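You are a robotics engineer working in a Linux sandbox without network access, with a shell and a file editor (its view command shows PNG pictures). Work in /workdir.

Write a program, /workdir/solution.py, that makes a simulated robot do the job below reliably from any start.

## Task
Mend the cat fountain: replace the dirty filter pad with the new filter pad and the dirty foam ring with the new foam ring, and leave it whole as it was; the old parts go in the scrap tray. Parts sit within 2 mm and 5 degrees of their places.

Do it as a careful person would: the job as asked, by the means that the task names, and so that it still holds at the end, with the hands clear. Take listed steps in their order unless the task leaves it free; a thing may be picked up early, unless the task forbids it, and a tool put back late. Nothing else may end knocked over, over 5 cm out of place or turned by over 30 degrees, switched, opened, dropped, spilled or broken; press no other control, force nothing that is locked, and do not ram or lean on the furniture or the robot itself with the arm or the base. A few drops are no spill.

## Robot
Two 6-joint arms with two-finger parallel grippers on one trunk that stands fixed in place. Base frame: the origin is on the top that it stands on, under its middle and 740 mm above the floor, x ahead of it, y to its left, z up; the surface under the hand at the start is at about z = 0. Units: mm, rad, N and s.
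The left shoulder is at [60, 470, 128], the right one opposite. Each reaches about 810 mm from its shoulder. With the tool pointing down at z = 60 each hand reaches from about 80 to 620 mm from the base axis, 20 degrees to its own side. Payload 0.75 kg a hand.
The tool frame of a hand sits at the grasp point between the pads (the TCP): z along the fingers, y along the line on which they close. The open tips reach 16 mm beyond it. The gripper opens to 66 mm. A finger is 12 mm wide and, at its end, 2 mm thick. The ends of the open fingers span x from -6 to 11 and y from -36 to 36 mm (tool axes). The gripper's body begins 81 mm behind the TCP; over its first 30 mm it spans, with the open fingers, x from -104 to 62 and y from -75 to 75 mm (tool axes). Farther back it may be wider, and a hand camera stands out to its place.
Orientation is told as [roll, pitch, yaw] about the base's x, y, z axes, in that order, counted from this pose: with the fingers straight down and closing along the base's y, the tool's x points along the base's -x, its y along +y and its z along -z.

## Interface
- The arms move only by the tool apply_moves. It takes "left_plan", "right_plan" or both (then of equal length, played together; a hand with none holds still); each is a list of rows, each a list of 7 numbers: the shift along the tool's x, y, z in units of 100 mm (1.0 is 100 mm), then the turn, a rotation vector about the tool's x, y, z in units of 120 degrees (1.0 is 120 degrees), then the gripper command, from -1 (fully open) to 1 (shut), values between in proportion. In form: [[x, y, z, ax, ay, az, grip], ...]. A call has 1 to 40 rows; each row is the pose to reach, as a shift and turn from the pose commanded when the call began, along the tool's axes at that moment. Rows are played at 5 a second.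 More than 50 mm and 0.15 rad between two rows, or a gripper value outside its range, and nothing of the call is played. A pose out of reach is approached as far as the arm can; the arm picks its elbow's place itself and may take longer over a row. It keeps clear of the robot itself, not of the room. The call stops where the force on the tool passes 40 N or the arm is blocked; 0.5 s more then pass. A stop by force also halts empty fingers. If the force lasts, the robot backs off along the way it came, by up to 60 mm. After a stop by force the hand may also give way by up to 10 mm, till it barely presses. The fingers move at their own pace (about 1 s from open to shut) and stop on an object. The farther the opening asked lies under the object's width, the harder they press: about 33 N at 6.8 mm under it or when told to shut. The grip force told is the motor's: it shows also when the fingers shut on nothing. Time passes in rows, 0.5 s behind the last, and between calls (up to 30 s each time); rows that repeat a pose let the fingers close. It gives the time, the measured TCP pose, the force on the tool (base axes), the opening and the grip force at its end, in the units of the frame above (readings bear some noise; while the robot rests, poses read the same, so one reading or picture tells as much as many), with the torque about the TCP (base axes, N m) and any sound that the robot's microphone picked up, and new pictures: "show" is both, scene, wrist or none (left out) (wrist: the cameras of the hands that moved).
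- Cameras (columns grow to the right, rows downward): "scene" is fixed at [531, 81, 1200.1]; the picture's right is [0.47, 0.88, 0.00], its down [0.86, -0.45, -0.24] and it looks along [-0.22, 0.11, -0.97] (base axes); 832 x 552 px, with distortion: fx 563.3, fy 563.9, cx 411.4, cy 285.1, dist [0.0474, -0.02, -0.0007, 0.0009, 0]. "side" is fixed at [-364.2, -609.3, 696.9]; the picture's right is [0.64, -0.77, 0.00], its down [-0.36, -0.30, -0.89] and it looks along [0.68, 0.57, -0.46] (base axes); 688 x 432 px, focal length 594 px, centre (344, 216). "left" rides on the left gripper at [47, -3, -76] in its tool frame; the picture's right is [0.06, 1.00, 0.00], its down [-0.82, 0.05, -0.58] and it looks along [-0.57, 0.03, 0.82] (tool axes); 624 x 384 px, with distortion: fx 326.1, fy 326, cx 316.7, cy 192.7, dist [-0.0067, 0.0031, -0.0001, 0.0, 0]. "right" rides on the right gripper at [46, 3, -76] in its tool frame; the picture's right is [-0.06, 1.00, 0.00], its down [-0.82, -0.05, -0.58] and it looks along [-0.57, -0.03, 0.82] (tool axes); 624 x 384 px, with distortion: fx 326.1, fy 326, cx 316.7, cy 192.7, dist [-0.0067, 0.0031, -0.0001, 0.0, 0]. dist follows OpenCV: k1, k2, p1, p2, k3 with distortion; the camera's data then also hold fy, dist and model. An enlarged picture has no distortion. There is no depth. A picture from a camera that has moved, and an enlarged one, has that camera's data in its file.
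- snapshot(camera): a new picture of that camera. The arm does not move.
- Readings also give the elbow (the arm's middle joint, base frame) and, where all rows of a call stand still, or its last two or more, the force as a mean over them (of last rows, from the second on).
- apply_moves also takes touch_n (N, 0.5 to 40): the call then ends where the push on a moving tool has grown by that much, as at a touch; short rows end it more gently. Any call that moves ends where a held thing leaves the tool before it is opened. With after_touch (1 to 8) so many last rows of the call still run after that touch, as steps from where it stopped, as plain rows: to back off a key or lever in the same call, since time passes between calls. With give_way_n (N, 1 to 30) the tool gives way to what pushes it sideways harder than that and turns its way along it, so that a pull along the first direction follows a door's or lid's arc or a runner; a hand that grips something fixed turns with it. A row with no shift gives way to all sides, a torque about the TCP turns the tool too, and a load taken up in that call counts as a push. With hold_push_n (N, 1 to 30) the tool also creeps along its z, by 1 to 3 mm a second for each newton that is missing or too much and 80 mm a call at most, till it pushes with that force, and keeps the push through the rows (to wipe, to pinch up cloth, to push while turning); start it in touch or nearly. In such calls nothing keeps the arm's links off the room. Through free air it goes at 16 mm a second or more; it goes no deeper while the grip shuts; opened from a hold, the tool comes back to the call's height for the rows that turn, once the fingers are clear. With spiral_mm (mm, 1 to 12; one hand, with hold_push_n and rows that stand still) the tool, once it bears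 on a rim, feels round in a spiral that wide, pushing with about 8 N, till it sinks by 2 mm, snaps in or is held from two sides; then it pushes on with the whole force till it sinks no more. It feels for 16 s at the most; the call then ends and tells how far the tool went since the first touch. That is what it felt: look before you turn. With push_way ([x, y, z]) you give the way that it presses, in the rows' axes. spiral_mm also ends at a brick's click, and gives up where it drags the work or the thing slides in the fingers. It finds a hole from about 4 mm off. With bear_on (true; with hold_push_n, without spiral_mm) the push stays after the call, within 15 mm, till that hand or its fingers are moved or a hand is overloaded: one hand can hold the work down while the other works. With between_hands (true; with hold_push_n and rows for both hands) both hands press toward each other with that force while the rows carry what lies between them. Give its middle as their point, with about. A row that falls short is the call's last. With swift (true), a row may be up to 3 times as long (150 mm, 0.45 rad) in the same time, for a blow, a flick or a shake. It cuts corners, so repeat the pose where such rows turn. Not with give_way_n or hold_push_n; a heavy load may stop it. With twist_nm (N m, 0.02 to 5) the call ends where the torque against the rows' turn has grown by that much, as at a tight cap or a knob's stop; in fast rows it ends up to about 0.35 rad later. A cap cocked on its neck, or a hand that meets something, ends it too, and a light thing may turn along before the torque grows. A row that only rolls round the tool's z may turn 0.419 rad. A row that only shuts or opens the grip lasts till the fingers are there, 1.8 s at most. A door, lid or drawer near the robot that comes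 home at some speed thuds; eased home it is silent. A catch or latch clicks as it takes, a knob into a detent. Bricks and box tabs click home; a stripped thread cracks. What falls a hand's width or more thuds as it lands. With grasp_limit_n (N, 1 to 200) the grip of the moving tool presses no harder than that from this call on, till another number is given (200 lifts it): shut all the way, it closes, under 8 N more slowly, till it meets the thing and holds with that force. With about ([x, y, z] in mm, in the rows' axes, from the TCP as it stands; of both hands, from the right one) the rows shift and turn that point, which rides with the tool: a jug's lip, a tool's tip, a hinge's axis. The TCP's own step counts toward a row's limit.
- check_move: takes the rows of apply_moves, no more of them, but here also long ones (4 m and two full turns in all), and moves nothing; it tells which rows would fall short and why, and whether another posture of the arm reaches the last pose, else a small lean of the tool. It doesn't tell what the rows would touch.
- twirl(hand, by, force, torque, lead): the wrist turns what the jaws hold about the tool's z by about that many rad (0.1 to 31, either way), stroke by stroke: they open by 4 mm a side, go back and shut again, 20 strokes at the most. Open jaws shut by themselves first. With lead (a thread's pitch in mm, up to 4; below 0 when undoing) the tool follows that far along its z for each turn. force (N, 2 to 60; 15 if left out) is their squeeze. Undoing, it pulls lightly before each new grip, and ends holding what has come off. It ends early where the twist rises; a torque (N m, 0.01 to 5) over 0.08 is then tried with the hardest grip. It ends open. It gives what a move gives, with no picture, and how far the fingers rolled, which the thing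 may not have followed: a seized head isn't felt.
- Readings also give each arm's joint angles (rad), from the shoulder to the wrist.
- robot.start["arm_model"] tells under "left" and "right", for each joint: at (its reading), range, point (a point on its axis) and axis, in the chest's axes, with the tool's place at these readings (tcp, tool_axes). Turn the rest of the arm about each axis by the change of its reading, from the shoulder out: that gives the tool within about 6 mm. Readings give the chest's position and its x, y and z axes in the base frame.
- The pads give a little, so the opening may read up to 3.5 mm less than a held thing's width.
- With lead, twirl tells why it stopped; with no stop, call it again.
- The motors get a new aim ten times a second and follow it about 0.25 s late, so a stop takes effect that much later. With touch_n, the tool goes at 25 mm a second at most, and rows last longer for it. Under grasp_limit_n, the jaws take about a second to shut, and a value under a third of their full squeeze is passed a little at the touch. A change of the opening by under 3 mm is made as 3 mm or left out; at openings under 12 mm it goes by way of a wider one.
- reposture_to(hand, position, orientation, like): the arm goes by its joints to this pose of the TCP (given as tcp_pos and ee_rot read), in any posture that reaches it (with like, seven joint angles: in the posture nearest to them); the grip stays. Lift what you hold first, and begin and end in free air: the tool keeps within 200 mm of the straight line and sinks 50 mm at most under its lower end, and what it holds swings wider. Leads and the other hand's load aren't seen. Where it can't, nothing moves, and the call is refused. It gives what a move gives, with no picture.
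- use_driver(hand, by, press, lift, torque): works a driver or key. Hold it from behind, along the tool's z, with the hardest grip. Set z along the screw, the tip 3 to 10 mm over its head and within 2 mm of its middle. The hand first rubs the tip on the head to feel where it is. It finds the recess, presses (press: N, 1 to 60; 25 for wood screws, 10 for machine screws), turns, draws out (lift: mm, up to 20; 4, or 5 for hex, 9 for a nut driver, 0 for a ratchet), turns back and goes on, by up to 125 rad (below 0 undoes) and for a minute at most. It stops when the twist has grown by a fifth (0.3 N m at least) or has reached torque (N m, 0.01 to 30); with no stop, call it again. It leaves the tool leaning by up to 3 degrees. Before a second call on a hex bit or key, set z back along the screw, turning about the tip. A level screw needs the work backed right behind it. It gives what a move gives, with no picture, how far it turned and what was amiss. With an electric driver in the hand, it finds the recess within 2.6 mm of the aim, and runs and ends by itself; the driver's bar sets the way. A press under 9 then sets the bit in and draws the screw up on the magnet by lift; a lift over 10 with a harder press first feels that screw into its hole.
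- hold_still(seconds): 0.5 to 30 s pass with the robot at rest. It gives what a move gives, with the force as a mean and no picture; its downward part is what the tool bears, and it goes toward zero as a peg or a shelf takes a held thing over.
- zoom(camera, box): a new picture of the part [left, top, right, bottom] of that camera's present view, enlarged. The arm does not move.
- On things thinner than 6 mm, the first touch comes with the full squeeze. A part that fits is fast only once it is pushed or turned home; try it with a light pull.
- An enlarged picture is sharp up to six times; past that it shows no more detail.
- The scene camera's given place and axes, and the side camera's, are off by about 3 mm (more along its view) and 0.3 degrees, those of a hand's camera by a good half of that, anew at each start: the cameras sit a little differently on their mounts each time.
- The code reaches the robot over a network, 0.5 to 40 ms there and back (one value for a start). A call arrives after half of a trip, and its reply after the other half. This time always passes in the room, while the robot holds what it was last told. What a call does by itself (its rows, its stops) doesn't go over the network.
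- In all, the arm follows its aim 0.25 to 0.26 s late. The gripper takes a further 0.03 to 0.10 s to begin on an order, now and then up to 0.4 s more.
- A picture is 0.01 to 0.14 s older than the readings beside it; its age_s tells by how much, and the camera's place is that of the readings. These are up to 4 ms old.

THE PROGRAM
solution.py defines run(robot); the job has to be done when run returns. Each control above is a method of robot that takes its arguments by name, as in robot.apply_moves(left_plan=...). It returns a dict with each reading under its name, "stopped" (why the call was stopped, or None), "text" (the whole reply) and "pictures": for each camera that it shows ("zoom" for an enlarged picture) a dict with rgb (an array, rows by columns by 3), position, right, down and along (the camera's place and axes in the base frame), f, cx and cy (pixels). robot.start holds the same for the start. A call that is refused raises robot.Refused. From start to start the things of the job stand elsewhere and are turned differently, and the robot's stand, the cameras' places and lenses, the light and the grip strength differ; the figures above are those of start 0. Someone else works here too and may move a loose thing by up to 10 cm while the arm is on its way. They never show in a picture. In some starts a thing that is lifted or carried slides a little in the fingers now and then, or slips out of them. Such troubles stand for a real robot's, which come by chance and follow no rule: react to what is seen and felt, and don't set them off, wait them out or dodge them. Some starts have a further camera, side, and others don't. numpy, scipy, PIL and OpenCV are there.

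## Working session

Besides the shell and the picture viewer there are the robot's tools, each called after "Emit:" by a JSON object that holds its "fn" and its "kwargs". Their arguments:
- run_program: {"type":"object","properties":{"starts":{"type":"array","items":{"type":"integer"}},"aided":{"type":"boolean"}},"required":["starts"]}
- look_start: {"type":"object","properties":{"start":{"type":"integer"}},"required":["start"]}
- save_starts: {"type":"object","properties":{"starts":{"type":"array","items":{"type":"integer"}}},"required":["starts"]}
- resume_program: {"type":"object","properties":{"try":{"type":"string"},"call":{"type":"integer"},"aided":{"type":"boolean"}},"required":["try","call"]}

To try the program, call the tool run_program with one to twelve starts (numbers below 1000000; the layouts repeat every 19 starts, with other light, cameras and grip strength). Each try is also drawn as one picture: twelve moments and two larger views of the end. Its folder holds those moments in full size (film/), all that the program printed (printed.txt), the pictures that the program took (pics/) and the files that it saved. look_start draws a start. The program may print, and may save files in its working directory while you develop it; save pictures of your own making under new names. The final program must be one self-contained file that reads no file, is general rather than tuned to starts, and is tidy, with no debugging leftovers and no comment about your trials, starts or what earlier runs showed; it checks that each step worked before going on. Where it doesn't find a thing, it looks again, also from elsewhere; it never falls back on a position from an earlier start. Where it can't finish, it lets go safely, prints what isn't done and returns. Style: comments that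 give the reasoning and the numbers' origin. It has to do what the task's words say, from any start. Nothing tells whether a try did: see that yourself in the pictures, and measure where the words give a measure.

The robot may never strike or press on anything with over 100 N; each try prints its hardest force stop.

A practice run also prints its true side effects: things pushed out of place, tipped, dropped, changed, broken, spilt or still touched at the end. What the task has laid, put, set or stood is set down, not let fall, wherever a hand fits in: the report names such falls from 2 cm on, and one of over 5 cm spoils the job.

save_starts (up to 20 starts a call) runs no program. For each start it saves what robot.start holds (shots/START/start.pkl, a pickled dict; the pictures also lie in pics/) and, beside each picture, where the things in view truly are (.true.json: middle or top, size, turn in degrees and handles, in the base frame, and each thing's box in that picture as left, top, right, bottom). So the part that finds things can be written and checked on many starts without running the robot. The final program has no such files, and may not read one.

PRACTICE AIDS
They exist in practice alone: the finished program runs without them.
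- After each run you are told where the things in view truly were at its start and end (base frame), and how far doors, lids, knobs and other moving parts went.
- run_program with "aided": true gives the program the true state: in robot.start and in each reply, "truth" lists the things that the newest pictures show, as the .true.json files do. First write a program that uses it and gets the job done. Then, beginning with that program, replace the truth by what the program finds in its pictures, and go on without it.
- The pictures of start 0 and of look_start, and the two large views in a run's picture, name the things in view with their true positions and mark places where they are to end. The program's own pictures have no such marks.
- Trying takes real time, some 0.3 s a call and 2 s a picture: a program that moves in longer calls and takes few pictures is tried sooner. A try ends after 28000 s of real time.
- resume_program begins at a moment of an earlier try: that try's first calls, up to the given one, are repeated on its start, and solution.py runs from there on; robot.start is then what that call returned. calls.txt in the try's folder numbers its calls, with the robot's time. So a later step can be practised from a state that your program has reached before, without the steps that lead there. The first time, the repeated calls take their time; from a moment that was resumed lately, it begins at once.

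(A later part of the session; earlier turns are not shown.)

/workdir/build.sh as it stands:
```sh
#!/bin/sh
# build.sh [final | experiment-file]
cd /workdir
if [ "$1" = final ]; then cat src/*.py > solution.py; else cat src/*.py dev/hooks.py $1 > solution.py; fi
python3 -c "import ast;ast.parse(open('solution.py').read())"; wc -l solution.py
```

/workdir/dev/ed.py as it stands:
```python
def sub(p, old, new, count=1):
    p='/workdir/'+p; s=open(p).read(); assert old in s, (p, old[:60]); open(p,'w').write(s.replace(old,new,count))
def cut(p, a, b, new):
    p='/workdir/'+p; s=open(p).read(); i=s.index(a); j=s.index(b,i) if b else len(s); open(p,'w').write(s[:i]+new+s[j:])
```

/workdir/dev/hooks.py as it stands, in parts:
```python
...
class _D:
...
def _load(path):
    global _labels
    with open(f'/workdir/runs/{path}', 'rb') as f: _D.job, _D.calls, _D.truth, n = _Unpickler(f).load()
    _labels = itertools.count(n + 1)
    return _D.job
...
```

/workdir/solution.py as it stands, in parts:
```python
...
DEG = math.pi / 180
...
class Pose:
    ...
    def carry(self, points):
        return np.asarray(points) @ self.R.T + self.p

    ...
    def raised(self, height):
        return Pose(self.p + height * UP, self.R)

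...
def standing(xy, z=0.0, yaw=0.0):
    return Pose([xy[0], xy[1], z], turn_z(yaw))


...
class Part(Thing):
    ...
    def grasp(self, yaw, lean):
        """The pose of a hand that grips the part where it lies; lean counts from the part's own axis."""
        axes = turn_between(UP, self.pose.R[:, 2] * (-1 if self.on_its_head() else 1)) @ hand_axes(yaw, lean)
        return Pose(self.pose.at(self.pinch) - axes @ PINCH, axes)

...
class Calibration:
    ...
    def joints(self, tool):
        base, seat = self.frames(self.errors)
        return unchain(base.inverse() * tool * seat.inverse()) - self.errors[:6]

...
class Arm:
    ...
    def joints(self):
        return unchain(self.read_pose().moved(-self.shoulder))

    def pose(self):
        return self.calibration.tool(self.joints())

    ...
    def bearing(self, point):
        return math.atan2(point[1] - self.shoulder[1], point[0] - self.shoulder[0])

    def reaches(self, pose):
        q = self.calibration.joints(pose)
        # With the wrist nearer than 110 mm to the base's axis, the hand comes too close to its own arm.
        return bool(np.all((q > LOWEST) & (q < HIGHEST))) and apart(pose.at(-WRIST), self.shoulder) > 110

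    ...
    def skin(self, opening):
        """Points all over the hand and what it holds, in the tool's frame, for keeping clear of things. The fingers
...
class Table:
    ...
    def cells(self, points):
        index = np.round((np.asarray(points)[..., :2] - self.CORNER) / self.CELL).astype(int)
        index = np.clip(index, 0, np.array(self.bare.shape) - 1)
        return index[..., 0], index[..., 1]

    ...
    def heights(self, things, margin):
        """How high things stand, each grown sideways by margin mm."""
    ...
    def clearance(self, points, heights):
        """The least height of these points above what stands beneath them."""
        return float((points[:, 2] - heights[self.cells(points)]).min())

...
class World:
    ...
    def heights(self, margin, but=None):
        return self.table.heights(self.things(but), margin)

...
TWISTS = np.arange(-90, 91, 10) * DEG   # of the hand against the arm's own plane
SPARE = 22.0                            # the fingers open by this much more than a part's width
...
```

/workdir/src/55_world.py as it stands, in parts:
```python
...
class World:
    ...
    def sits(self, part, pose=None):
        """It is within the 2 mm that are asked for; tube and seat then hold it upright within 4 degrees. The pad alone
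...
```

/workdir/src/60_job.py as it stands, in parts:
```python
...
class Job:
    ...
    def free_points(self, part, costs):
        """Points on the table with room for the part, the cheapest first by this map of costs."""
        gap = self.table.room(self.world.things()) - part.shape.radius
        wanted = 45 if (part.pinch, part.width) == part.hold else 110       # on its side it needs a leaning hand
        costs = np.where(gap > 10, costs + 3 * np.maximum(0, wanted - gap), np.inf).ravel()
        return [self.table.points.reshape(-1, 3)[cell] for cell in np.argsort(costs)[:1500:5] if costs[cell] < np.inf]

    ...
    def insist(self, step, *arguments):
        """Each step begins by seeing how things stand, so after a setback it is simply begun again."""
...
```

```bash
cd /workdir && dev/lg 043_start69944 712 742 'SYNC|add ' | head -50
```

```text
713 along <H[246.01 202.38 196.48] lean0.6 yaw-55> off[0.93 1.01 -3.33] [0.51 0.23 -0.14] F[-6.4 7.1 -6.3] w25.7
713 review
714 check_grip left
715 search v119 [<[245.42 205.8 146.64] tilt0.4 yaw19.6> share0.98 n119] d [0.06 -0.13 -0.05]
715 = grip pinch[-0.05 0.1 -2.45] axis[0.66 -0.2 -57.29] true[250. 203. 170.] foot145.0 tilt1 yaw-122.0
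715 lower left <H[245.98 202.4 161.53] lean0.7 yaw-55>
716 along <H[245.98 202.4 189.15] lean0.7 yaw-55> off[0.88 0.47 -1.08] [0.15 0.03 -0.01] F[6.8 -8.1 2.3] w25.7
717 along <H[245.98 202.4 185.15] lean0.7 yaw-55> off[0.08 0.06 0.14] [-0.03 -0.1 -0.02] F[5.6 -6.8 2.5] w25.7
718 along <H[245.98 202.4 181.15] lean0.7 yaw-55> off[0.22 -0.37 1.59] [-0.26 -0.06 0.08] F[0.2 -1.8 3.5] w25.7
719 along <H[245.98 202.4 175.15] lean0.7 yaw-55> off[0.25 -0.3 0.35] [0.08 0.24 0.14] F[0.1 -1. 2.4] w25.7
720 along <H[245.98 202.4 166.15] lean0.7 yaw-55> off[0.2 -1.03 -0.37] [0.03 0.11 0.14] F[1.4 0.2 3.5] w25.7
721 along <H[245.98 202.4 162.15] lean0.7 yaw-55> off[0.54 0.15 0.62] [0.02 0.07 -0.34] F[4.5 -7.2 1.3] w25.7
722 along <H[245.98 202.4 161.53] lean0.7 yaw-55> off[0.46 0.24 -1.56] [-0.01 0.05 -0.02] F[5.6 -8. 0.6] w25.7
722 = 0.00
723 along <H[245.98 202.4 161.53] lean0.7 yaw-55> off[0.16 0.54 -1.36] [-0. 0.13 -0.03] F[-1.7 0.7 -7.5] w25.7
723 lower left <H[245.98 202.4 131.53] lean0.7 yaw-55>
724 along <H[245.98 202.4 156.17] lean0.7 yaw-55> off[-0.74 1.82 -0.75] [0.26 0.16 -0.1] F[-0.3 0.3 2.2] w25.7
725 along <H[245.98 202.4 152.17] lean0.7 yaw-55> off[-0. 0.53 1.07] [0.03 -0.01 -0.06] F[-0.3 0.4 1.6] w25.7
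726 along <H[245.98 202.4 148.17] lean0.7 yaw-55> off[0.23 -0.37 0.65] [0.04 -0.01 0.1] F[1.6 -0.3 2.8] w25.7
727 along <H[245.98 202.4 142.17] lean0.7 yaw-55> off[0.82 -1.09 -0.33] [-0.07 0.07 -0.4] F[0.2 -2. 3.5] w25.7
728 along <H[245.98 202.4 133.53] lean0.7 yaw-55> off[-0.31 0.9 -0.42] [-0.06 -0.08 0.11] F[1.5 -1.6 3.5] w25.7
729 along <H[245.98 202.4 131.53] lean0.7 yaw-55> off[0.74 -0.58 0.91] [-0.38 -0.32 0.14] F[-4.3 6.6 -0.7] w25.7
729 = 0.00
730 TRUTH filter pad [250. 201. 78.] -130.0 -> [251. 202. 78.] -123.0 tilt 0
730 along <H[245.98 202.4 131.53] lean0.7 yaw-55> off[0.61 -0.47 0.27] [-0.22 -0.34 0.14] F[-1.8 4.3 -3.3] w25.7
731 along <H[245.98 202.4 131.53] lean0.7 yaw-55> off[-0.29 0.29 0.08] [-0.03 0.06 0.] F[-5.4 7.7 -5.2] w25.7
731 lower left <H[245.98 202.4 121.83] lean0.7 yaw-55>
732 along <H[245.98 202.4 127.61] lean0.7 yaw-55> off[-0.27 -0.39 -0.24] [0.04 -0.05 -0.24] F[0.4 -0.6 3.4] w25.7
733 along <H[245.98 202.4 123.61] lean0.7 yaw-55> off[0.2 -0.4 -0.22] [-0.11 -0.1 0.22] F[0.6 -0.6 3.9] w25.7
734 along <H[245.98 202.4 121.83] lean0.7 yaw-55> off[0.86 0.08 -0.63] [-0.09 0.1 -0.28] F[0.9 -2. 3.8] w25.7
734 = 0.00
734 check_grip left
735 search v120 [<[245.42 204.5 74.56] tilt0.2 yaw19.5> share0.87 n105] d [0.02 -0.02 -0.1]
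735 = grip pinch[-0.17 0.13 -2.35] axis[0.53 -0.17 -57.29] true[250. 202. 98.] foot74.0 tilt0 yaw-122.0
735 let_go left <[244.61 204.5 74.] tilt0.0 yaw19.8> 51.00
736 set_fingers (50.0,) -> 49.5 gf0.0
737 along <H[246.63 202.98 171.25] lean0.8 yaw-55> off[-0.06 -0.51 -1.59] [0.03 0.08 -0.03] F[0. 0.5 -6.9] w49.5
737 inspect steel dome
737 locate left steel dome 0.96
740 along <H[195.88 208.64 225.84] lean0.0 yaw-0> off[0.15 -0.67 0.94] [0.12 -0.02 0.17] F[1.2 -2.7 -5.6] w49.5
741 sight left steel dome 20 v121
741 search v121 [<[245.27 204.01 0.51] tilt0.1 yaw19.8> share0.88 n226] d [0.66 -0.5 0.51]
741 search v121 [<[245.61 204.1 74.04] tilt0.1 yaw19.8> share0.90 n191] d [0.08 -0.01 0.04]
741 = True <[245.63 204.14 74.] tilt0.0 yaw19.8> true[250. 202. 98.] foot74.0 tilt0 yaw-122.0
741 locate left steel dome -0.96
```

```bash
cd /workdir && dev/lg 043_start325670 445 740 | grep -E "grip pinch|set_fingers \(0|lift left|!! thread|= True <.*\] tilt.*foot0.0 tilt0|let_go|search v[0-9]+ .*n[0-9]{2,3}\] d" | awk '/lift left/{p=1} /set_fingers/{print} p{print} /!! thread/{p=0}' | cut -c1-150 | head -40
```

```text
463 set_fingers (0, 1.0) -> 48.3 gf0.4
463 lift left new foam ring -0.42
465 search v082 [<[344.11 198.14 20.59] tilt0.3 yaw-23.8> share0.87 n157] d [1.83 -0.74 -0.96]
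465 = grip pinch[1.42 0.1 3.05] axis[-9.7 -0.07 -56.47] true[345. 196. 35.] foot21.0 tilt0 yaw13.0
465 !! thread Setback the new foam ring lies badly in the fingers
510 set_fingers (0, 1.0) -> 45.1 gf4.5
510 lift left new foam ring -2.03
512 search v090 [<[333.65 180.34 21.] tilt1.4 yaw-116.8> share0.87 n146] d [-0.28 -0.72 -1.26]
512 = grip pinch[-1.99 0.09 -1.52] axis[-8.66 -0.35 -56.64] true[336. 179. 36.] foot22.0 tilt0 yaw70.0
512 !! thread Setback the new foam ring lies badly in the fingers
551 set_fingers (0, 1.0) -> 45.9 gf9.9
551 lift left new foam ring -0.02
553 search v098 [<[321.46 144.17 24.69] tilt0.8 yaw-1.5> share0.91 n154] d [1.29 0.06 -1.67]
553 = grip pinch[-0.94 0.1 0.05] axis[-9.32 0.01 -56.53] true[323. 142. 39.] foot25.0 tilt0 yaw-173.0
553 !! thread Setback the new foam ring lies badly in the fingers
592 set_fingers (0, 1.0) -> 48.6 gf0.6
592 lift left new foam ring -2.21
594 search v106 [<[334.74 180.39 23.88] tilt0.2 yaw-126.8> share0.86 n151] d [-0.11 -0.25 -2.5]
594 = grip pinch[-0.04 0.07 1.36] axis[-9.57 0.23 -56.49] true[337. 178. 37.] foot24.0 tilt0 yaw-139.0
594 !! thread Setback the new foam ring lies badly in the fingers
633 set_fingers (0, 1.0) -> 47.5 gf0.2
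633 lift left new foam ring -2.03
635 search v114 [<[335.76 180.67 22.72] tilt0.6 yaw-116.6> share0.85 n152] d [-0.12 -0.09 -2.75]
635 = grip pinch[1.66 0.06 1.6] axis[-9.49 0.07 -56.5] true[338. 178. 36.] foot22.0 tilt1 yaw18.0
635 !! thread Setback the new foam ring lies badly in the fingers
678 set_fingers (0, 1.0) -> 48.3 gf0.8
678 lift left new foam ring -2.02
680 search v122 [<[335.49 185.33 23.19] tilt0.4 yaw-116.1> share0.86 n148] d [0.26 0.39 0.43]
680 = grip pinch[0.32 0.05 -1.87] axis[-9.84 -0.2 -56.44] true[338. 183. 36.] foot23.0 tilt0 yaw169.0
680 !! thread Setback the new foam ring lies badly in the fingers
717 set_fingers (0, 1.0) -> 48.6 gf1.0
717 lift left new foam ring 0.60
719 search v130 [<[294.94 630.65 25.74] tilt0.2 yaw34.2> share0.89 n136] d [-0.45 -0.22 0.41]
719 = grip pinch[-0.41 0.06 -1.18] axis[-25.09 0.09 -51.51] true[296. 628. 39.] foot25.0 tilt0 yaw-41.0
724 search v132 [<[180.84 145.08 141.75] tilt0.7 yaw-69.4> share0.92 n152] d [0.02 0.08 -8.5]
724 = grip pinch[3.17 0.07 6.54] axis[-25.56 0.04 -51.28] true[183. 142. 154.] foot141.0 tilt0 yaw-144.0
```

```bash
cd /workdir && grep -E "TRUTH (filter pad|foam ring|filter holder|pump cage) .*(78|30|81|37)\.\].*-> .*(78|30|81|37)\.\]" runs/0{2[6-9],3,4}*/log.txt | sed -E 's/log.txt: *([0-9]+) +[0-9.]+ +[0-9]+s/ \1/; s/  */ /g; s/runs.//' | cut -c1-130 | head -20; cat dev/core.py | head -30; ls runs/043_start325670/ck | sort -n | tr '\n' ' '
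```

```text
027_start15/ 724 TRUTH foam ring [203. 108. 30.] 7.0 -> [205. 108. 30.] 7.0 tilt 0
028_start24/ 784 TRUTH filter pad [250. 202. 78.] -131.0 -> [250. 200. 78.] -125.0 tilt 0
028_start24/ 785 TRUTH filter pad [250. 200. 78.] -125.0 -> [250. 202. 78.] -120.0 tilt 0
028_start25/ 702 TRUTH filter pad [229. 254. 78.] -46.0 -> [229. 254. 78.] -49.0 tilt 0
028_start37/ 689 TRUTH filter pad [212. 194. 78.] 77.0 -> [214. 194. 78.] 83.0 tilt 0
029_start37/ 705 TRUTH filter pad [212. 194. 78.] 77.0 -> [213. 194. 78.] 84.0 tilt 0
030_start37/ 715 TRUTH filter pad [212. 194. 78.] 77.0 -> [213. 194. 78.] 83.0 tilt 0
030_start37/ 844 TRUTH filter holder [213. 194. 81.] -103.0 -> [210. 197. 81.] -103.0 tilt 0
030_start37/ 844 TRUTH filter pad [213. 195. 78.] 83.0 -> [211. 198. 78.] 84.0 tilt 0
030_start37/ 845 TRUTH filter holder [210. 197. 81.] -103.0 -> [209. 199. 81.] -103.0 tilt 0
030_start37/ 851 TRUTH filter holder [209. 199. 81.] -103.0 -> [208. 201. 81.] -103.0 tilt 0
030_start37/ 851 TRUTH filter pad [210. 200. 78.] 84.0 -> [209. 202. 78.] 84.0 tilt 0
031_start37/ 706 TRUTH filter pad [212. 194. 78.] 77.0 -> [213. 194. 78.] 85.0 tilt 0
032_start29/ 934 TRUTH filter pad [183. 144. 78.] 63.0 -> [184. 144. 78.] 72.0 tilt 0
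040_start20/ 386 TRUTH pump cage [246. 140. 37.] -76.0 -> [247. 139. 37.] -81.0 tilt 0
040_start24/ 434 TRUTH pump cage [249. 202. 37.] -129.0 -> [248. 201. 37.] -125.0 tilt 0
043_start436131/ 319 TRUTH pump cage [248. 203. 37.] -130.0 -> [250. 204. 37.] -129.0 tilt 0
043_start69944/ 730 TRUTH filter pad [250. 201. 78.] -130.0 -> [251. 202. 78.] -123.0 tilt 0
import pickle,glob,json,sys,time
from PIL import Image
for f in sorted(glob.glob('/workdir/src/*.py')): exec(compile(open(f).read(),f,'exec'))
np.set_printoptions(precision=2,suppress=True,linewidth=170)
def load(f): return pickle.load(open(f,'rb'))
def overlay(view,model,pose,k=1,img=None,crop=False):
    v=cv2.resize(view.rgb,None,fx=k,fy=k,interpolation=cv2.INTER_CUBIC) if img is None else img
    p,t=model.visible_edges(view,pose)
    if len(p)==0: return v
    px,n=pixels_and_normals(view,pose,p,t); o,s=edge_candidates(view,px,n,3)
    good=((s>0)&(abs(o)<0.9)).any(1)
    for q,g in zip(px,good): cv2.circle(v,tuple(int(round(x)) for x in (q+0.5)*k-0.5),0 if k<2 else 1,(0,255,0) if g else (255,0,0),-1)
    if crop:
        a=np.maximum(px.min(0)*k-20,0).astype(int); b=(px.max(0)*k+20).astype(int); v=v[a[1]:b[1],a[0]:b[0]]
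    return v
def sheet(ims,out,cols=3,w=600,h=None):
    h=h or int(w*0.62); W=Image.new('RGB',(w*cols,h*((len(ims)+cols-1)//cols)))
    for k,i in enumerate(ims):
        i=Image.fromarray(i); s=min(w/i.width,h/i.height); W.paste(i.resize((max(1,int(i.width*s)),max(1,int(i.height*s))),Image.LANCZOS),(w*(k%cols),h*(k//cols)))
    W.save(out)
def truths(s): return {t['name']:t for f in glob.glob(f'/workdir/shots/{s}/pics/*.true.json') for t in json.load(open(f))['things']}
def searches(run):
    out=[]
    with open(f'/workdir/runs/{run}/searches.pkl','rb') as f:
        while True:
            try: out.append(pickle.load(f))
            except EOFError: return out
def revive(run,r):
    rgb=cv2.imread(f"/workdir/runs/{run}/v/{r['tag']}.png")[...,::-1]
    p,R=r['cam']; v=View(dict(rgb=rgb,position=p,right=R[:,0],down=R[:,1],along=R[:,2],f=r['focal'][0],fy=r['focal'][1],cx=r['centre'][0]+.5,cy=r['centre'][1]+.5,dist=r['dist']))
0.pkl 61.pkl 83.pkl 101.pkl 121.pkl 137.pkl 171.pkl 232.pkl 248.pkl 281.pkl 298.pkl 327.pkl 344.pkl 380.pkl 381.pkl 423.pkl 439.pkl 465.pkl 470.pkl 512.pkl 517.pkl 553.pkl 558.pkl 594.pkl 599.pkl 635.pkl 640.pkl 680.pkl 683.pkl 719.pkl 759.pkl 782.pkl 824.pkl 849.pkl 887.pkl 906.pkl 943.pkl 964.pkl 1003.pkl 1022.pkl 1050.pkl 1056.pkl 1059.pkl 
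```

View /workdir/runs/043_start325670/rec2_scene.png

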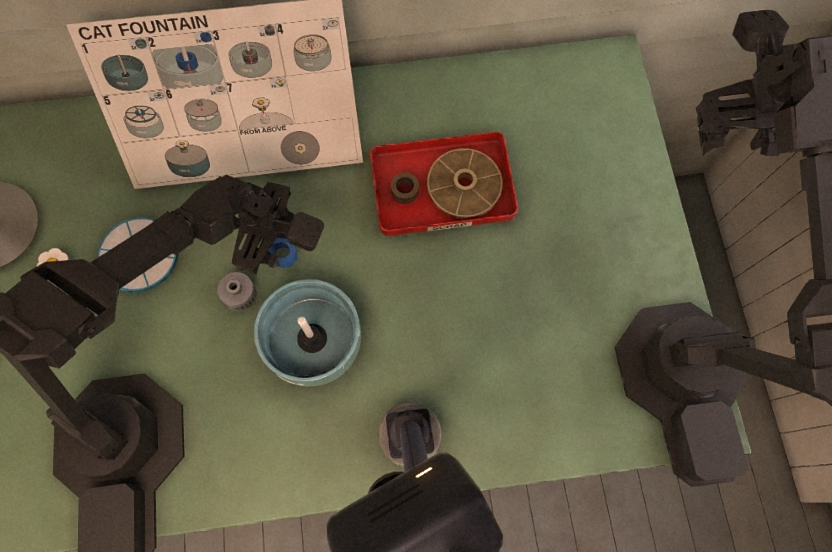

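```bash
cd /workdir && for x in "028_start24 784" "028_start25 702" "028_start37 689" "029_start37 705" "031_start37 706" "032_start29 934"; do set -- $x; echo "== $1 $(awk -v n=$2 '$1<=n && /(install|thread|inspect) /{l=$4" "$5" "$6} END{print l}' runs/$1/log.txt); other moves: $(grep TRUTH runs/$1/log.txt | grep -v -E '(78)\.\]' | wc -l)"; dev/lg $1 $(($2-2)) $(($2+1)) 'SYNC|add |search' | cut -c1-135 | head -7; done
```

```text
== 028_start24 thread flower spout; other moves: 0
782 along <H[260.27 202.43 151.86] lean0.2 yaw-34> off[0.38 0.67 2.15] [0.03 0.01 0.04] F[3.1 -0.6 15.8] w52.7
782 = 0.00
782 check_grip left
783 = grip pinch[0.69 0.05 0.87] axis[-0.24 0.14 -57.3] true[249. 201. 139.] foot122.0 tilt0 yaw-131.0
784 TRUTH filter pad [250. 202. 78.] -131.0 -> [250. 200. 78.] -125.0 tilt 0
784 along <H[260.31 202.46 154.01] lean0.2 yaw-34> off[0.43 0.47 0.08] [0.04 -0.15 0.06] F[-5.3 11.5 -1.6] w52.7
785 TRUTH filter pad [250. 200. 78.] -125.0 -> [250. 202. 78.] -120.0 tilt 0
== 028_start25 thread steel dome; other moves: 0
700 along <H[232.48 251.33 122.04] lean0.2 yaw-52> off[0.7 0.15 0.] [0. 0. 0.] F[-0.3 -1.3 3.8] w27.4
701 along <H[232.48 251.33 122.04] lean0.2 yaw-52> off[0.7 0.15 0.] [0. 0. 0.] F[3.2 -2.8 5.7] w27.4
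702 TRUTH filter pad [229. 254. 78.] -46.0 -> [229. 254. 78.] -49.0 tilt 0
702 along <H[232.48 251.33 122.04] lean0.2 yaw-52> off[0.7 0.15 0.] [0. 0. 0.] F[4.6 -1.8 6.4] w27.4
703 along <H[232.48 251.33 122.04] lean0.2 yaw-52> off[0.7 0.15 0.] [0. 0. 0.] F[4. -2.3 5.9] w27.4
== 028_start37 thread steel dome; other moves: 1
687 along <H[220.63 191.48 124.73] lean0.3 yaw-60> off[-0.65 0.14 -0.19] [-0.03 0.19 0.1] F[1. -0.6 2.7] w27.7
688 along <H[220.63 191.48 120.73] lean0.3 yaw-60> off[0.06 -0.66 1.02] [-0.17 0.1 0.1] F[-0.2 -2.3 8.2] w27.7
689 TRUTH filter pad [212. 194. 78.] 77.0 -> [214. 194. 78.] 83.0 tilt 0
689 along <H[220.63 191.48 119.67] lean0.3 yaw-60> off[0.06 -0.66 1.98] [-0.17 0.1 0.1] F[0.4 -1. 11.6] w27.7
689 = 0.00
689 check_grip left
690 = grip pinch[-0.32 0.02 -1.48] axis[0.2 -0.21 -57.3] true[212. 193. 98.] foot74.0 tilt0 yaw-102.0
== 029_start37 ; other moves: 0
703 along <H[220.63 191.49 125.33] lean0.3 yaw-60> off[-0.14 -0.86 0.21] [-0.29 -0.11 -0.02] F[-1.1 -0.3 3.] w27.7
704 along <H[220.63 191.49 121.33] lean0.3 yaw-60> off[-0.25 -0.77 0.51] [0.05 0.1 -0.02] F[-0.2 -1.3 3.6] w27.7
705 fine filter pad [213. 194. 78.] 84.0
705 TRUTH filter pad [212. 194. 78.] 77.0 -> [213. 194. 78.] 84.0 tilt 0
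705 along <H[220.63 191.49 119.67] lean0.3 yaw-60> off[-0.25 -0.77 2.08] [0.05 0.1 -0.07] F[-0.5 -1.8 11.1] w27.7
705 = 0.00
== 031_start37 ; other moves: 0
704 along <H[220.64 191.46 122.14] lean0.3 yaw-60> off[0.35 -0.73 0.51] [-0.1 0.07 0.04] F[0.6 -1.4 4.6] w49.8
705 along <H[220.64 191.46 121.67] lean0.3 yaw-60> off[0.45 -0.93 0.07] [-0.1 0.07 0.04] F[0.5 -1.3 4.8] w49.8
705 = 0.00
706 fine filter holder [213. 193. 81.] -103.0
706 fine filter pad [213. 194. 78.] 85.0
706 TRUTH filter pad [212. 194. 78.] 77.0 -> [213. 194. 78.] 85.0 tilt 0
706 set_fingers (0,) -> 27.7 gf12.8
== 032_start29 ; other moves: 0
932 along <H[188.13 139.96 128.31] lean0.4 yaw-78> off[-0.01 -1.18 0.59] [0.12 0.03 -0.23] F[-1.5 1. 3.6] w27.4
933 along <H[188.13 139.96 124.31] lean0.4 yaw-78> off[0.11 -1.2 1.58] [0.01 0.01 0.18] F[0.4 -1.4 4.2] w27.4
934 fine filter pad [184. 144. 78.] 72.0
934 TRUTH filter pad [183. 144. 78.] 63.0 -> [184. 144. 78.] 72.0 tilt 0
934 along <H[188.13 139.96 120.31] lean0.4 yaw-78> off[0.15 -1.02 1.49] [-0.24 0.05 0.13] F[1.1 -4.6 13.8] w27.4
935 along <H[188.13 139.96 119.81] lean0.4 yaw-78> off[0.14 -1.12 1.58] [-0.23 -0.18 0.02] F[2. -3.9 13.6] w27.4
935 = 0.00
```

```bash
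cd /workdir && python3 - <<'E'
exec(open('dev/ed.py').read())
sub('src/60_job.py','''        wanted = 45 if (part.pinch, part.width) == part.hold else 110       # on its side it needs a leaning hand
''','''        # A ring, or a part that will lie on its side, is taken up again by a leaning hand, whose body needs room too.
        wanted = 110 if part.lean or (part.pinch, part.width) != part.hold else 45
''')
E
cat > dev/e9.py <<'E'
def experiment(robot):
    job=_load('043_start325670/ck/439.pkl'); job.link.readings=robot.start
    job.insist(job.install, job.world.new_ring)
    print('sits', job.world.sits(job.world.new_ring), _D.calls)
E
./build.sh dev/e9.py; grep -n "439 " runs/043_start325670/log.txt | head -5 | cut -c1-120; sed -n 436,442p runs/043_start325670/calls.txt; grep -l "_load" dev/*.py | head -3
```

```text
2111 solution.py
698: 439  614.7    29s           search v078 [<[436.96 -44.63   3.01] tilt0.1 yaw58.5> share0.92 n158] d [ 0.06  0.91 -0
699: 439  614.7    29s           add True [<[436.96 -44.63   3.01] tilt0.1 yaw58.5> share0.92 n158] label42 cost13 n10 p
700: 439  614.7    29s         = True <[436.98 -45.     4.  ] tilt0.0 yaw58.5> true[439. -50.  17.] foot4.0 tilt0 yaw-51
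701: 439  614.7    29s   insist . new foam ring
702: 439  614.7    29s     install new foam ring
436 610.7 s apply_moves
437 612.4 s apply_moves
438 614.7 s apply_moves
439 614.7 s snapshot
440 615.6 s reposture_to
441 615.6 s check_move
442 621.9 s apply_moves
dev/core.py
dev/e6.py
dev/e7.py
```

Emit:
{"fn": "resume_program", "kwargs": {"try": "043_start325670", "call": 439, "aided": true}}

```text
start 325670: the program ran to its end; ended at 870 s after 195 calls; force stops 0; side effects: none; picture: runs/044_start325670/film.png
truly, at the start (base frame, mm): cat fountain bowl middle [183.0, 144.0, 69.0], turned -117.0 degrees; foam ring middle [345.0, 196.0, 13.0], turned 13.0 degrees; filter pad middle [379.0, 436.0, 11.0], turned 136.0 degrees; steel dome middle [183.0, 144.0, 98.0], turned -117.0 degrees; flower spout middle [183.0, 144.0, 139.0], turned -117.0 degrees; scrap tray top [440.0, -120.0, 4.0], turned -90.0 degrees; leaflet middle [604.0, 230.0, 133.0], turned -90.0 degrees
truly, at the end (base frame, mm): cat fountain bowl middle [183.0, 144.0, 69.0], turned -117.0 degrees; foam ring middle [184.0, 143.0, 30.0], turned -84.0 degrees; pump cage middle [281.0, 263.0, 25.0], turned -131.0 degrees; filter holder middle [226.0, 757.0, 17.0], turned 13.0 degrees; filter pad middle [379.0, 436.0, 11.0], turned 136.0 degrees; steel dome middle [467.0, 694.0, 24.0], turned -19.0 degrees; flower spout middle [373.0, 573.0, 17.0], turned 79.0 degrees; dirty filter pad middle [439.0, -161.0, 15.0], turned -142.0 degrees; dirty foam ring middle [439.0, -50.0, 17.0], turned -51.0 degrees; scrap tray top [440.0, -120.0, 4.0], turned -90.0 degrees; leaflet middle [604.0, 230.0, 133.0], turned -90.0 degrees; scrap tray middle [440.0, -120.0, 15.0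], turned -90.0 degrees
sits True 634
calls 634 time 870 cpu 8
```

```bash
cd /workdir && dev/lg 044_start325670 439 640 | grep -E "grip pinch|lift left|!!|let_go|= <" | cut -c1-150 | head -30
```

```text
463 lift left new foam ring -0.42
465 = grip pinch[-1.65 0.11 1.05] axis[-8.8 0.11 -56.62] true[344. 196. 35.] foot21.0 tilt1 yaw13.0
465 !! thread Setback the new foam ring lies badly in the fingers
465 !! install Setback the new foam ring lies badly in the fingers
468 = grip pinch[-1.66 0.12 1.08] axis[-8.78 0.11 -56.62] true[344. 196. 35.] foot21.0 tilt0 yaw13.0
470 = grip pinch[-1.62 0.11 1.03] axis[-8.77 0.12 -56.62] true[343. 196. 71.] foot58.0 tilt1 yaw13.0
475 = grip pinch[-1.65 0.12 1.09] axis[-8.87 0.13 -56.6] true[335. 177. 75.] foot61.0 tilt1 yaw70.0
484 let_go left <[335. 180. 0.] tilt0.0 yaw33.1> 45
505 lift left new foam ring -2.21
507 = grip pinch[0.06 0.14 0.1] axis[-9.44 0.1 -56.51] true[336. 178. 35.] foot22.0 tilt0 yaw69.0
507 !! thread Setback the new foam ring lies badly in the fingers
507 !! install Setback the new foam ring lies badly in the fingers
510 = grip pinch[0.06 0.14 0.13] axis[-9.44 0.16 -56.51] true[336. 178. 35.] foot22.0 tilt0 yaw69.0
512 = grip pinch[0.07 0.14 0.15] axis[-9.41 0.21 -56.52] true[335. 178. 72.] foot58.0 tilt1 yaw69.0
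517 = grip pinch[0.02 0.19 0.23] axis[-9.67 0.33 -56.47] true[335. 177. 73.] foot60.0 tilt0 yaw-130.0
526 let_go left <[335. 180. 0.] tilt0.0 yaw33.8> 45
546 lift left new foam ring -2.03
548 = grip pinch[0.75 0.03 -2.06] axis[-9.83 -0.23 -56.45] true[338. 177. 37.] foot24.0 tilt0 yaw-132.0
548 !! thread Setback the new foam ring lies badly in the fingers
548 !! install Setback the new foam ring lies badly in the fingers
551 = grip pinch[0.73 0.01 -2.] axis[-9.81 -0.3 -56.45] true[338. 177. 37.] foot24.0 tilt0 yaw-132.0
553 = grip pinch[0.72 0.03 -1.99] axis[-9.77 -0.21 -56.46] true[338. 178. 72.] foot58.0 tilt1 yaw-132.0
558 = grip pinch[0.7 0.04 -2.02] axis[-9.94 -0.2 -56.43] true[302. 634. 76.] foot63.0 tilt0 yaw19.0
567 let_go left <[300. 635. 0.] tilt0.0 yaw35.0> 45
589 lift left new foam ring 0.60
591 = grip pinch[-0.33 0.11 -1.88] axis[-25.13 -0.16 -51.49] true[301. 632. 37.] foot24.0 tilt0 yaw20.0
596 = grip pinch[-0.32 0. -1.92] axis[-25.17 -0.33 -51.47] true[183. 144. 163.] foot150.0 tilt0 yaw-84.0
624 = grip pinch[-0.4 0.06 -2.57] axis[-25.62 -0.13 -51.25] true[184. 143. 30.] foot17.0 tilt0 yaw-84.0
624 let_go left <[181.49 145.84 17.] tilt0.0 yaw-69.7> 126.00
634 = <[182.16 145.52 17.] tilt0.0 yaw-69.7> true[184. 143. 30.] foot17.0 tilt0 yaw-84.0
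```

```bash
cd /workdir && cat > /tmp/g.py <<'E'
import sys,os
os.chdir('/tmp')
src=open('/workdir/solution.py').read()
exec(compile(src,'s','exec'))
_D.robot=None
job=_load('043_start325670/ck/439.pkl'); arm=job.left; w=job.world; part=w.new_ring
for xy in ([345,198],[335,180]):
    part.pose=standing(xy)
    maps=[w.heights(m,but=part) for m in (0,5,20)]; skin=arm.skin(part.width+SPARE); b=arm.bearing(part.pose.p)
    print(xy)
    for tw in TWISTS[::2]:
        g=part.grasp(b+tw,part.lean); pts=g.carry(skin); body=pts[skin[:,2]<-20]
        i=np.argmin(body[:,2]-maps[1][job.table.cells(body)])
        print(round(tw/DEG),[round(job.table.clearance(body,h)) for h in maps],arm.reaches(g),arm.reaches(g.raised(35)),body[i].round(),(arm.calibration.joints(g)/DEG).round())
E
python3 /tmp/g.py
```

```text
[345, 198]
-90 [-41, -50, -82] True True [412. 268.  67.] [-31.  21.  14. -28.  65. 115.]
-70 [-32, -41, -85] True True [398. 280.  67.] [-31.  17.  22. -32.  54. 101.]
-50 [-49, -76, -103] True True [426. 286.  77.] [-32.  12.  29. -35.  42.  84.]
-30 [-9, -35, -71] True True [407. 266.  64.] [-35.   9.  34. -32.  31.  62.]
-10 [-15, -17, -44] True True [380. 283.  64.] [-41.   6.  38. -15.  22.  24.]
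10 [-15, -15, -29] True True [262. 159.  64.] [-46.   6.  38.  16.  22. -28.]
30 [-3, -3, -15] True True [248. 191.  77.] [-52.   8.  35.  34.  30. -67.]
50 [-13, -13, -13] True True [249. 187.  67.] [-55.  12.  29.  37.  42. -90.]
70 [-13, -13, -13] True True [265. 142.  67.] [ -57.   16.   22.   34.   53. -106.]
90 [-13, -13, -15] True True [267. 138.  67.] [ -56.   21.   15.   30.   64. -120.]
[335, 180]
-90 [23, -1, -41] True True [402. 265.  89.] [-34.  22.  13. -28.  65. 114.]
-70 [8, -1, -41] True True [396. 269.  89.] [-34.  17.  21. -32.  54. 100.]
-50 [-13, -31, -67] True True [422. 276. 104.] [-35.  13.  28. -35.  43.  84.]
-30 [-4, -13, -40] True True [386. 287.  77.] [-38.   9.  33. -32.  31.  61.]
-10 [-22, -22, -37] True True [262. 176.  58.] [-43.   7.  36. -15.  22.  24.]
10 [-15, -22, -37] True True [268. 151.  58.] [-49.   7.  36.  16.  22. -28.]
30 [-15, -15, -22] True True [271. 132.  64.] [-54.   9.  34.  33.  30. -66.]
50 [-7, -7, -13] True True [249. 175.  72.] [-58.  13.  28.  36.  42. -89.]
70 [-7, -7, -15] True True [262. 132.  72.] [ -59.   17.   21.   34.   54. -106.]
90 [-7, -15, -29] True True [256. 194.  64.] [ -59.   22.   13.   30.   65. -120.]
```

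```bash
cd /workdir && cat > /tmp/g2.py <<'E'
import sys,os
os.chdir('/tmp')
exec(compile(open('/workdir/solution.py').read(),'s','exec'))
_D.robot=None
ims=[]
for ck in sys.argv[1:]:
    job=_load(ck); t=job.table; h=job.world.heights(0)
    a=np.zeros(h.shape+(3,),np.uint8); a[t.bare]=(0,90,0); a[t.open]=(0,160,0); a[t.light&~t.open]=(255,255,255)
    b=cv2.applyColorMap(np.clip(h,0,255).astype(np.uint8),cv2.COLORMAP_JET)
    ims.append(np.hstack([a[::-1,::-1],b[::-1,::-1]]))
cv2.imwrite('/tmp/h.png',cv2.resize(np.vstack(ims),None,fx=2,fy=2,interpolation=cv2.INTER_NEAREST))
E
python3 /tmp/g2.py 043_start325670/ck/61.pkl 043_start325670/ck/439.pkl
```

```text
(no output)
```

View /tmp/h.png

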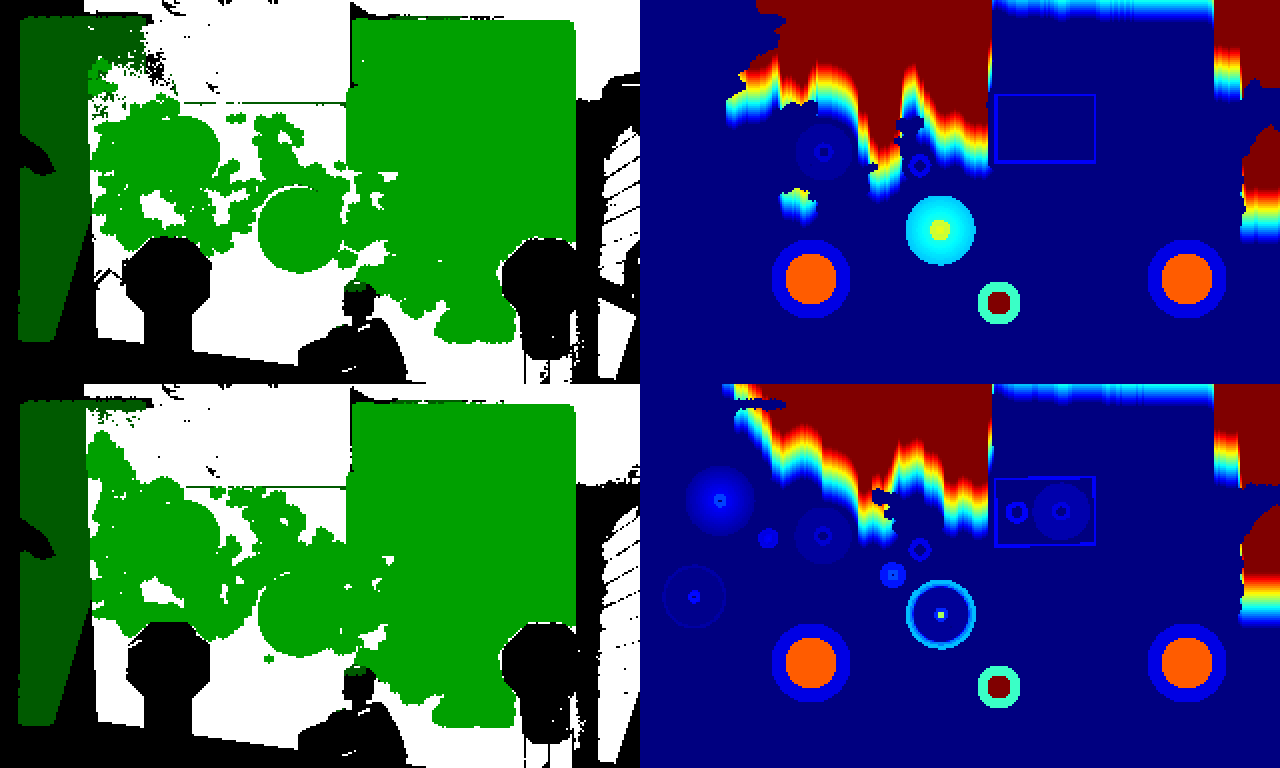

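Emit:
{"fn": "save_starts", "kwargs": {"starts": [325670,5001,5002,5003,5004,5005,5006,5007,5008,5009,5010,5011,5012,5013,5014,5015,5016,5017,5018,5019]}}

```text
shots/325670: start.pkl, pics/000_scene.true.json, pics/000_right.true.json, pics/000_left.true.json, pics/000_side.true.json
shots/5001: start.pkl, pics/000_scene.true.json, pics/000_right.true.json, pics/000_left.true.json, pics/000_side.true.json
shots/5002: start.pkl, pics/000_scene.true.json, pics/000_right.true.json, pics/000_left.true.json, pics/000_side.true.json
shots/5003: start.pkl, pics/000_scene.true.json, pics/000_right.true.json, pics/000_left.true.json, pics/000_side.true.json
shots/5004: start.pkl, pics/000_scene.true.json, pics/000_right.true.json, pics/000_left.true.json, pics/000_side.true.json
shots/5005: start.pkl, pics/000_scene.true.json, pics/000_right.true.json, pics/000_left.true.json, pics/000_side.true.json
shots/5006: start.pkl, pics/000_scene.true.json, pics/000_right.true.json, pics/000_left.true.json, pics/000_side.true.json
shots/5007: start.pkl, pics/000_scene.true.json, pics/000_right.true.json, pics/000_left.true.json, pics/000_side.true.json
shots/5008: start.pkl, pics/000_scene.true.json, pics/000_right.true.json, pics/000_left.true.json, pics/000_side.true.json
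shots/5009: start.pkl, pics/000_scene.true.json, pics/000_right.true.json, pics/000_left.true.json, pics/000_side.true.json
shots/5010: start.pkl, pics/000_scene.true.json, pics/000_right.true.json, pics/000_left.true.json, pics/000_side.true.json
shots/5011: start.pkl, pics/000_scene.true.json, pics/000_right.true.json, pics/000_left.true.json, pics/000_side.true.json
shots/5012: start.pkl, pics/000_scene.true.json, pics/000_right.true.json, pics/000_left.true.json, pics/000_side.true.json
shots/5013: start.pkl, pics/000_scene.true.json, pics/000_right.true.json, pics/000_left.true.json, pics/000_side.true.json
shots/5014: start.pkl, pics/000_scene.true.json, pics/000_right.true.json, pics/000_left.true.json, pics/000_side.true.json
shots/5015: start.pkl, pics/000_scene.true.json, pics/000_right.true.json, pics/000_left.true.json, pics/000_side.true.json
shots/5016: start.pkl, pics/000_scene.true.json, pics/000_right.true.json, pics/000_left.true.json, pics/000_side.true.json
shots/5017: start.pkl, pics/000_scene.true.json, pics/000_right.true.json, pics/000_left.true.json, pics/000_side.true.json
shots/5018: start.pkl, pics/000_scene.true.json, pics/000_right.true.json, pics/000_left.true.json, pics/000_side.true.json
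shots/5019: start.pkl, pics/000_scene.true.json, pics/000_right.true.json, pics/000_left.true.json, pics/000_side.true.json
```

Emit:
{"fn": "save_starts", "kwargs": {"starts": [5020,5021,5022,5023,5024,5025,5026,5027,5028,5029,5030,5031,5032,5033,5034,5035,5036,5037,5038,5039]}}

```text
shots/5020: start.pkl, pics/000_scene.true.json, pics/000_right.true.json, pics/000_left.true.json, pics/000_side.true.json
shots/5021: start.pkl, pics/000_scene.true.json, pics/000_right.true.json, pics/000_left.true.json, pics/000_side.true.json
shots/5022: start.pkl, pics/000_scene.true.json, pics/000_right.true.json, pics/000_left.true.json, pics/000_side.true.json
shots/5023: start.pkl, pics/000_scene.true.json, pics/000_right.true.json, pics/000_left.true.json, pics/000_side.true.json
shots/5024: start.pkl, pics/000_scene.true.json, pics/000_right.true.json, pics/000_left.true.json, pics/000_side.true.json
shots/5025: start.pkl, pics/000_scene.true.json, pics/000_right.true.json, pics/000_left.true.json, pics/000_side.true.json
shots/5026: start.pkl, pics/000_scene.true.json, pics/000_right.true.json, pics/000_left.true.json, pics/000_side.true.json
shots/5027: start.pkl, pics/000_scene.true.json, pics/000_right.true.json, pics/000_left.true.json, pics/000_side.true.json
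shots/5028: start.pkl, pics/000_scene.true.json, pics/000_right.true.json, pics/000_left.true.json, pics/000_side.true.json
shots/5029: start.pkl, pics/000_scene.true.json, pics/000_right.true.json, pics/000_left.true.json, pics/000_side.true.json
shots/5030: start.pkl, pics/000_scene.true.json, pics/000_right.true.json, pics/000_left.true.json, pics/000_side.true.json
shots/5031: start.pkl, pics/000_scene.true.json, pics/000_right.true.json, pics/000_left.true.json, pics/000_side.true.json
shots/5032: start.pkl, pics/000_scene.true.json, pics/000_right.true.json, pics/000_left.true.json, pics/000_side.true.json
shots/5033: start.pkl, pics/000_scene.true.json, pics/000_right.true.json, pics/000_left.true.json, pics/000_side.true.json
shots/5034: start.pkl, pics/000_scene.true.json, pics/000_right.true.json, pics/000_left.true.json, pics/000_side.true.json
shots/5035: start.pkl, pics/000_scene.true.json, pics/000_right.true.json, pics/000_left.true.json, pics/000_side.true.json
shots/5036: start.pkl, pics/000_scene.true.json, pics/000_right.true.json, pics/000_left.true.json, pics/000_side.true.json
shots/5037: start.pkl, pics/000_scene.true.json, pics/000_right.true.json, pics/000_left.true.json, pics/000_side.true.json
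shots/5038: start.pkl, pics/000_scene.true.json, pics/000_right.true.json, pics/000_left.true.json, pics/000_side.true.json
shots/5039: start.pkl, pics/000_scene.true.json, pics/000_right.true.json, pics/000_left.true.json, pics/000_side.true.json
```

Emit:
{"fn": "save_starts", "kwargs": {"starts": [5040,5041,5042,5043,5044,5045,5046,5047,5048,5049,5050,5051,5052,5053,5054,5055,5056,5057,5058,5059]}}

```text
shots/5040: start.pkl, pics/000_scene.true.json, pics/000_right.true.json, pics/000_left.true.json, pics/000_side.true.json
shots/5041: start.pkl, pics/000_scene.true.json, pics/000_right.true.json, pics/000_left.true.json, pics/000_side.true.json
shots/5042: start.pkl, pics/000_scene.true.json, pics/000_right.true.json, pics/000_left.true.json, pics/000_side.true.json
shots/5043: start.pkl, pics/000_scene.true.json, pics/000_right.true.json, pics/000_left.true.json, pics/000_side.true.json
shots/5044: start.pkl, pics/000_scene.true.json, pics/000_right.true.json, pics/000_left.true.json, pics/000_side.true.json
shots/5045: start.pkl, pics/000_scene.true.json, pics/000_right.true.json, pics/000_left.true.json, pics/000_side.true.json
shots/5046: start.pkl, pics/000_scene.true.json, pics/000_right.true.json, pics/000_left.true.json, pics/000_side.true.json
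shots/5047: start.pkl, pics/000_scene.true.json, pics/000_right.true.json, pics/000_left.true.json, pics/000_side.true.json
shots/5048: start.pkl, pics/000_scene.true.json, pics/000_right.true.json, pics/000_left.true.json, pics/000_side.true.json
shots/5049: start.pkl, pics/000_scene.true.json, pics/000_right.true.json, pics/000_left.true.json, pics/000_side.true.json
shots/5050: start.pkl, pics/000_scene.true.json, pics/000_right.true.json, pics/000_left.true.json, pics/000_side.true.json
shots/5051: start.pkl, pics/000_scene.true.json, pics/000_right.true.json, pics/000_left.true.json, pics/000_side.true.json
shots/5052: start.pkl, pics/000_scene.true.json, pics/000_right.true.json, pics/000_left.true.json, pics/000_side.true.json
shots/5053: start.pkl, pics/000_scene.true.json, pics/000_right.true.json, pics/000_left.true.json, pics/000_side.true.json
shots/5054: start.pkl, pics/000_scene.true.json, pics/000_right.true.json, pics/000_left.true.json, pics/000_side.true.json
shots/5055: start.pkl, pics/000_scene.true.json, pics/000_right.true.json, pics/000_left.true.json, pics/000_side.true.json
shots/5056: start.pkl, pics/000_scene.true.json, pics/000_right.true.json, pics/000_left.true.json, pics/000_side.true.json
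shots/5057: start.pkl, pics/000_scene.true.json, pics/000_right.true.json, pics/000_left.true.json, pics/000_side.true.json
shots/5058: start.pkl, pics/000_scene.true.json, pics/000_right.true.json, pics/000_left.true.json, pics/000_side.true.json
shots/5059: start.pkl, pics/000_scene.true.json, pics/000_right.true.json, pics/000_left.true.json, pics/000_side.true.json
```

Emit:
{"fn": "save_starts", "kwargs": {"starts": [5060,5061,5062,5063,5064,5065,5066,5067,5068,5069,5070,5071,5072,5073,5074,5075,5076,5077,5078,5079]}}

```text
shots/5060: start.pkl, pics/000_scene.true.json, pics/000_right.true.json, pics/000_left.true.json, pics/000_side.true.json
shots/5061: start.pkl, pics/000_scene.true.json, pics/000_right.true.json, pics/000_left.true.json, pics/000_side.true.json
shots/5062: start.pkl, pics/000_scene.true.json, pics/000_right.true.json, pics/000_left.true.json, pics/000_side.true.json
shots/5063: start.pkl, pics/000_scene.true.json, pics/000_right.true.json, pics/000_left.true.json, pics/000_side.true.json
shots/5064: start.pkl, pics/000_scene.true.json, pics/000_right.true.json, pics/000_left.true.json, pics/000_side.true.json
shots/5065: start.pkl, pics/000_scene.true.json, pics/000_right.true.json, pics/000_left.true.json, pics/000_side.true.json
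shots/5066: start.pkl, pics/000_scene.true.json, pics/000_right.true.json, pics/000_left.true.json, pics/000_side.true.json
shots/5067: start.pkl, pics/000_scene.true.json, pics/000_right.true.json, pics/000_left.true.json, pics/000_side.true.json
shots/5068: start.pkl, pics/000_scene.true.json, pics/000_right.true.json, pics/000_left.true.json, pics/000_side.true.json
shots/5069: start.pkl, pics/000_scene.true.json, pics/000_right.true.json, pics/000_left.true.json, pics/000_side.true.json
shots/5070: start.pkl, pics/000_scene.true.json, pics/000_right.true.json, pics/000_left.true.json, pics/000_side.true.json
shots/5071: start.pkl, pics/000_scene.true.json, pics/000_right.true.json, pics/000_left.true.json, pics/000_side.true.json
shots/5072: start.pkl, pics/000_scene.true.json, pics/000_right.true.json, pics/000_left.true.json, pics/000_side.true.json
shots/5073: start.pkl, pics/000_scene.true.json, pics/000_right.true.json, pics/000_left.true.json, pics/000_side.true.json
shots/5074: start.pkl, pics/000_scene.true.json, pics/000_right.true.json, pics/000_left.true.json, pics/000_side.true.json
shots/5075: start.pkl, pics/000_scene.true.json, pics/000_right.true.json, pics/000_left.true.json, pics/000_side.true.json
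shots/5076: start.pkl, pics/000_scene.true.json, pics/000_right.true.json, pics/000_left.true.json, pics/000_side.true.json
shots/5077: start.pkl, pics/000_scene.true.json, pics/000_right.true.json, pics/000_left.true.json, pics/000_side.true.json
shots/5078: start.pkl, pics/000_scene.true.json, pics/000_right.true.json, pics/000_left.true.json, pics/000_side.true.json
shots/5079: start.pkl, pics/000_scene.true.json, pics/000_right.true.json, pics/000_left.true.json, pics/000_side.true.json
```

Emit:
{"fn": "save_starts", "kwargs": {"starts": [5080,5081,5082,5083,5084,5085,5086,5087,5088,5089,5090,5091,5092,5093,5094,5095,5096,5097,5098,5099]}}

```text
shots/5080: start.pkl, pics/000_scene.true.json, pics/000_right.true.json, pics/000_left.true.json, pics/000_side.true.json
shots/5081: start.pkl, pics/000_scene.true.json, pics/000_right.true.json, pics/000_left.true.json, pics/000_side.true.json
shots/5082: start.pkl, pics/000_scene.true.json, pics/000_right.true.json, pics/000_left.true.json, pics/000_side.true.json
shots/5083: start.pkl, pics/000_scene.true.json, pics/000_right.true.json, pics/000_left.true.json, pics/000_side.true.json
shots/5084: start.pkl, pics/000_scene.true.json, pics/000_right.true.json, pics/000_left.true.json, pics/000_side.true.json
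shots/5085: start.pkl, pics/000_scene.true.json, pics/000_right.true.json, pics/000_left.true.json, pics/000_side.true.json
shots/5086: start.pkl, pics/000_scene.true.json, pics/000_right.true.json, pics/000_left.true.json, pics/000_side.true.json
shots/5087: start.pkl, pics/000_scene.true.json, pics/000_right.true.json, pics/000_left.true.json, pics/000_side.true.json
shots/5088: start.pkl, pics/000_scene.true.json, pics/000_right.true.json, pics/000_left.true.json, pics/000_side.true.json
shots/5089: start.pkl, pics/000_scene.true.json, pics/000_right.true.json, pics/000_left.true.json, pics/000_side.true.json
shots/5090: start.pkl, pics/000_scene.true.json, pics/000_right.true.json, pics/000_left.true.json, pics/000_side.true.json
shots/5091: start.pkl, pics/000_scene.true.json, pics/000_right.true.json, pics/000_left.true.json, pics/000_side.true.json
shots/5092: start.pkl, pics/000_scene.true.json, pics/000_right.true.json, pics/000_left.true.json, pics/000_side.true.json
shots/5093: start.pkl, pics/000_scene.true.json, pics/000_right.true.json, pics/000_left.true.json, pics/000_side.true.json
shots/5094: start.pkl, pics/000_scene.true.json, pics/000_right.true.json, pics/000_left.true.json, pics/000_side.true.json
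shots/5095: start.pkl, pics/000_scene.true.json, pics/000_right.true.json, pics/000_left.true.json, pics/000_side.true.json
shots/5096: start.pkl, pics/000_scene.true.json, pics/000_right.true.json, pics/000_left.true.json, pics/000_side.true.json
shots/5097: start.pkl, pics/000_scene.true.json, pics/000_right.true.json, pics/000_left.true.json, pics/000_side.true.json
shots/5098: start.pkl, pics/000_scene.true.json, pics/000_right.true.json, pics/000_left.true.json, pics/000_side.true.json
shots/5099: start.pkl, pics/000_scene.true.json, pics/000_right.true.json, pics/000_left.true.json, pics/000_side.true.json
```

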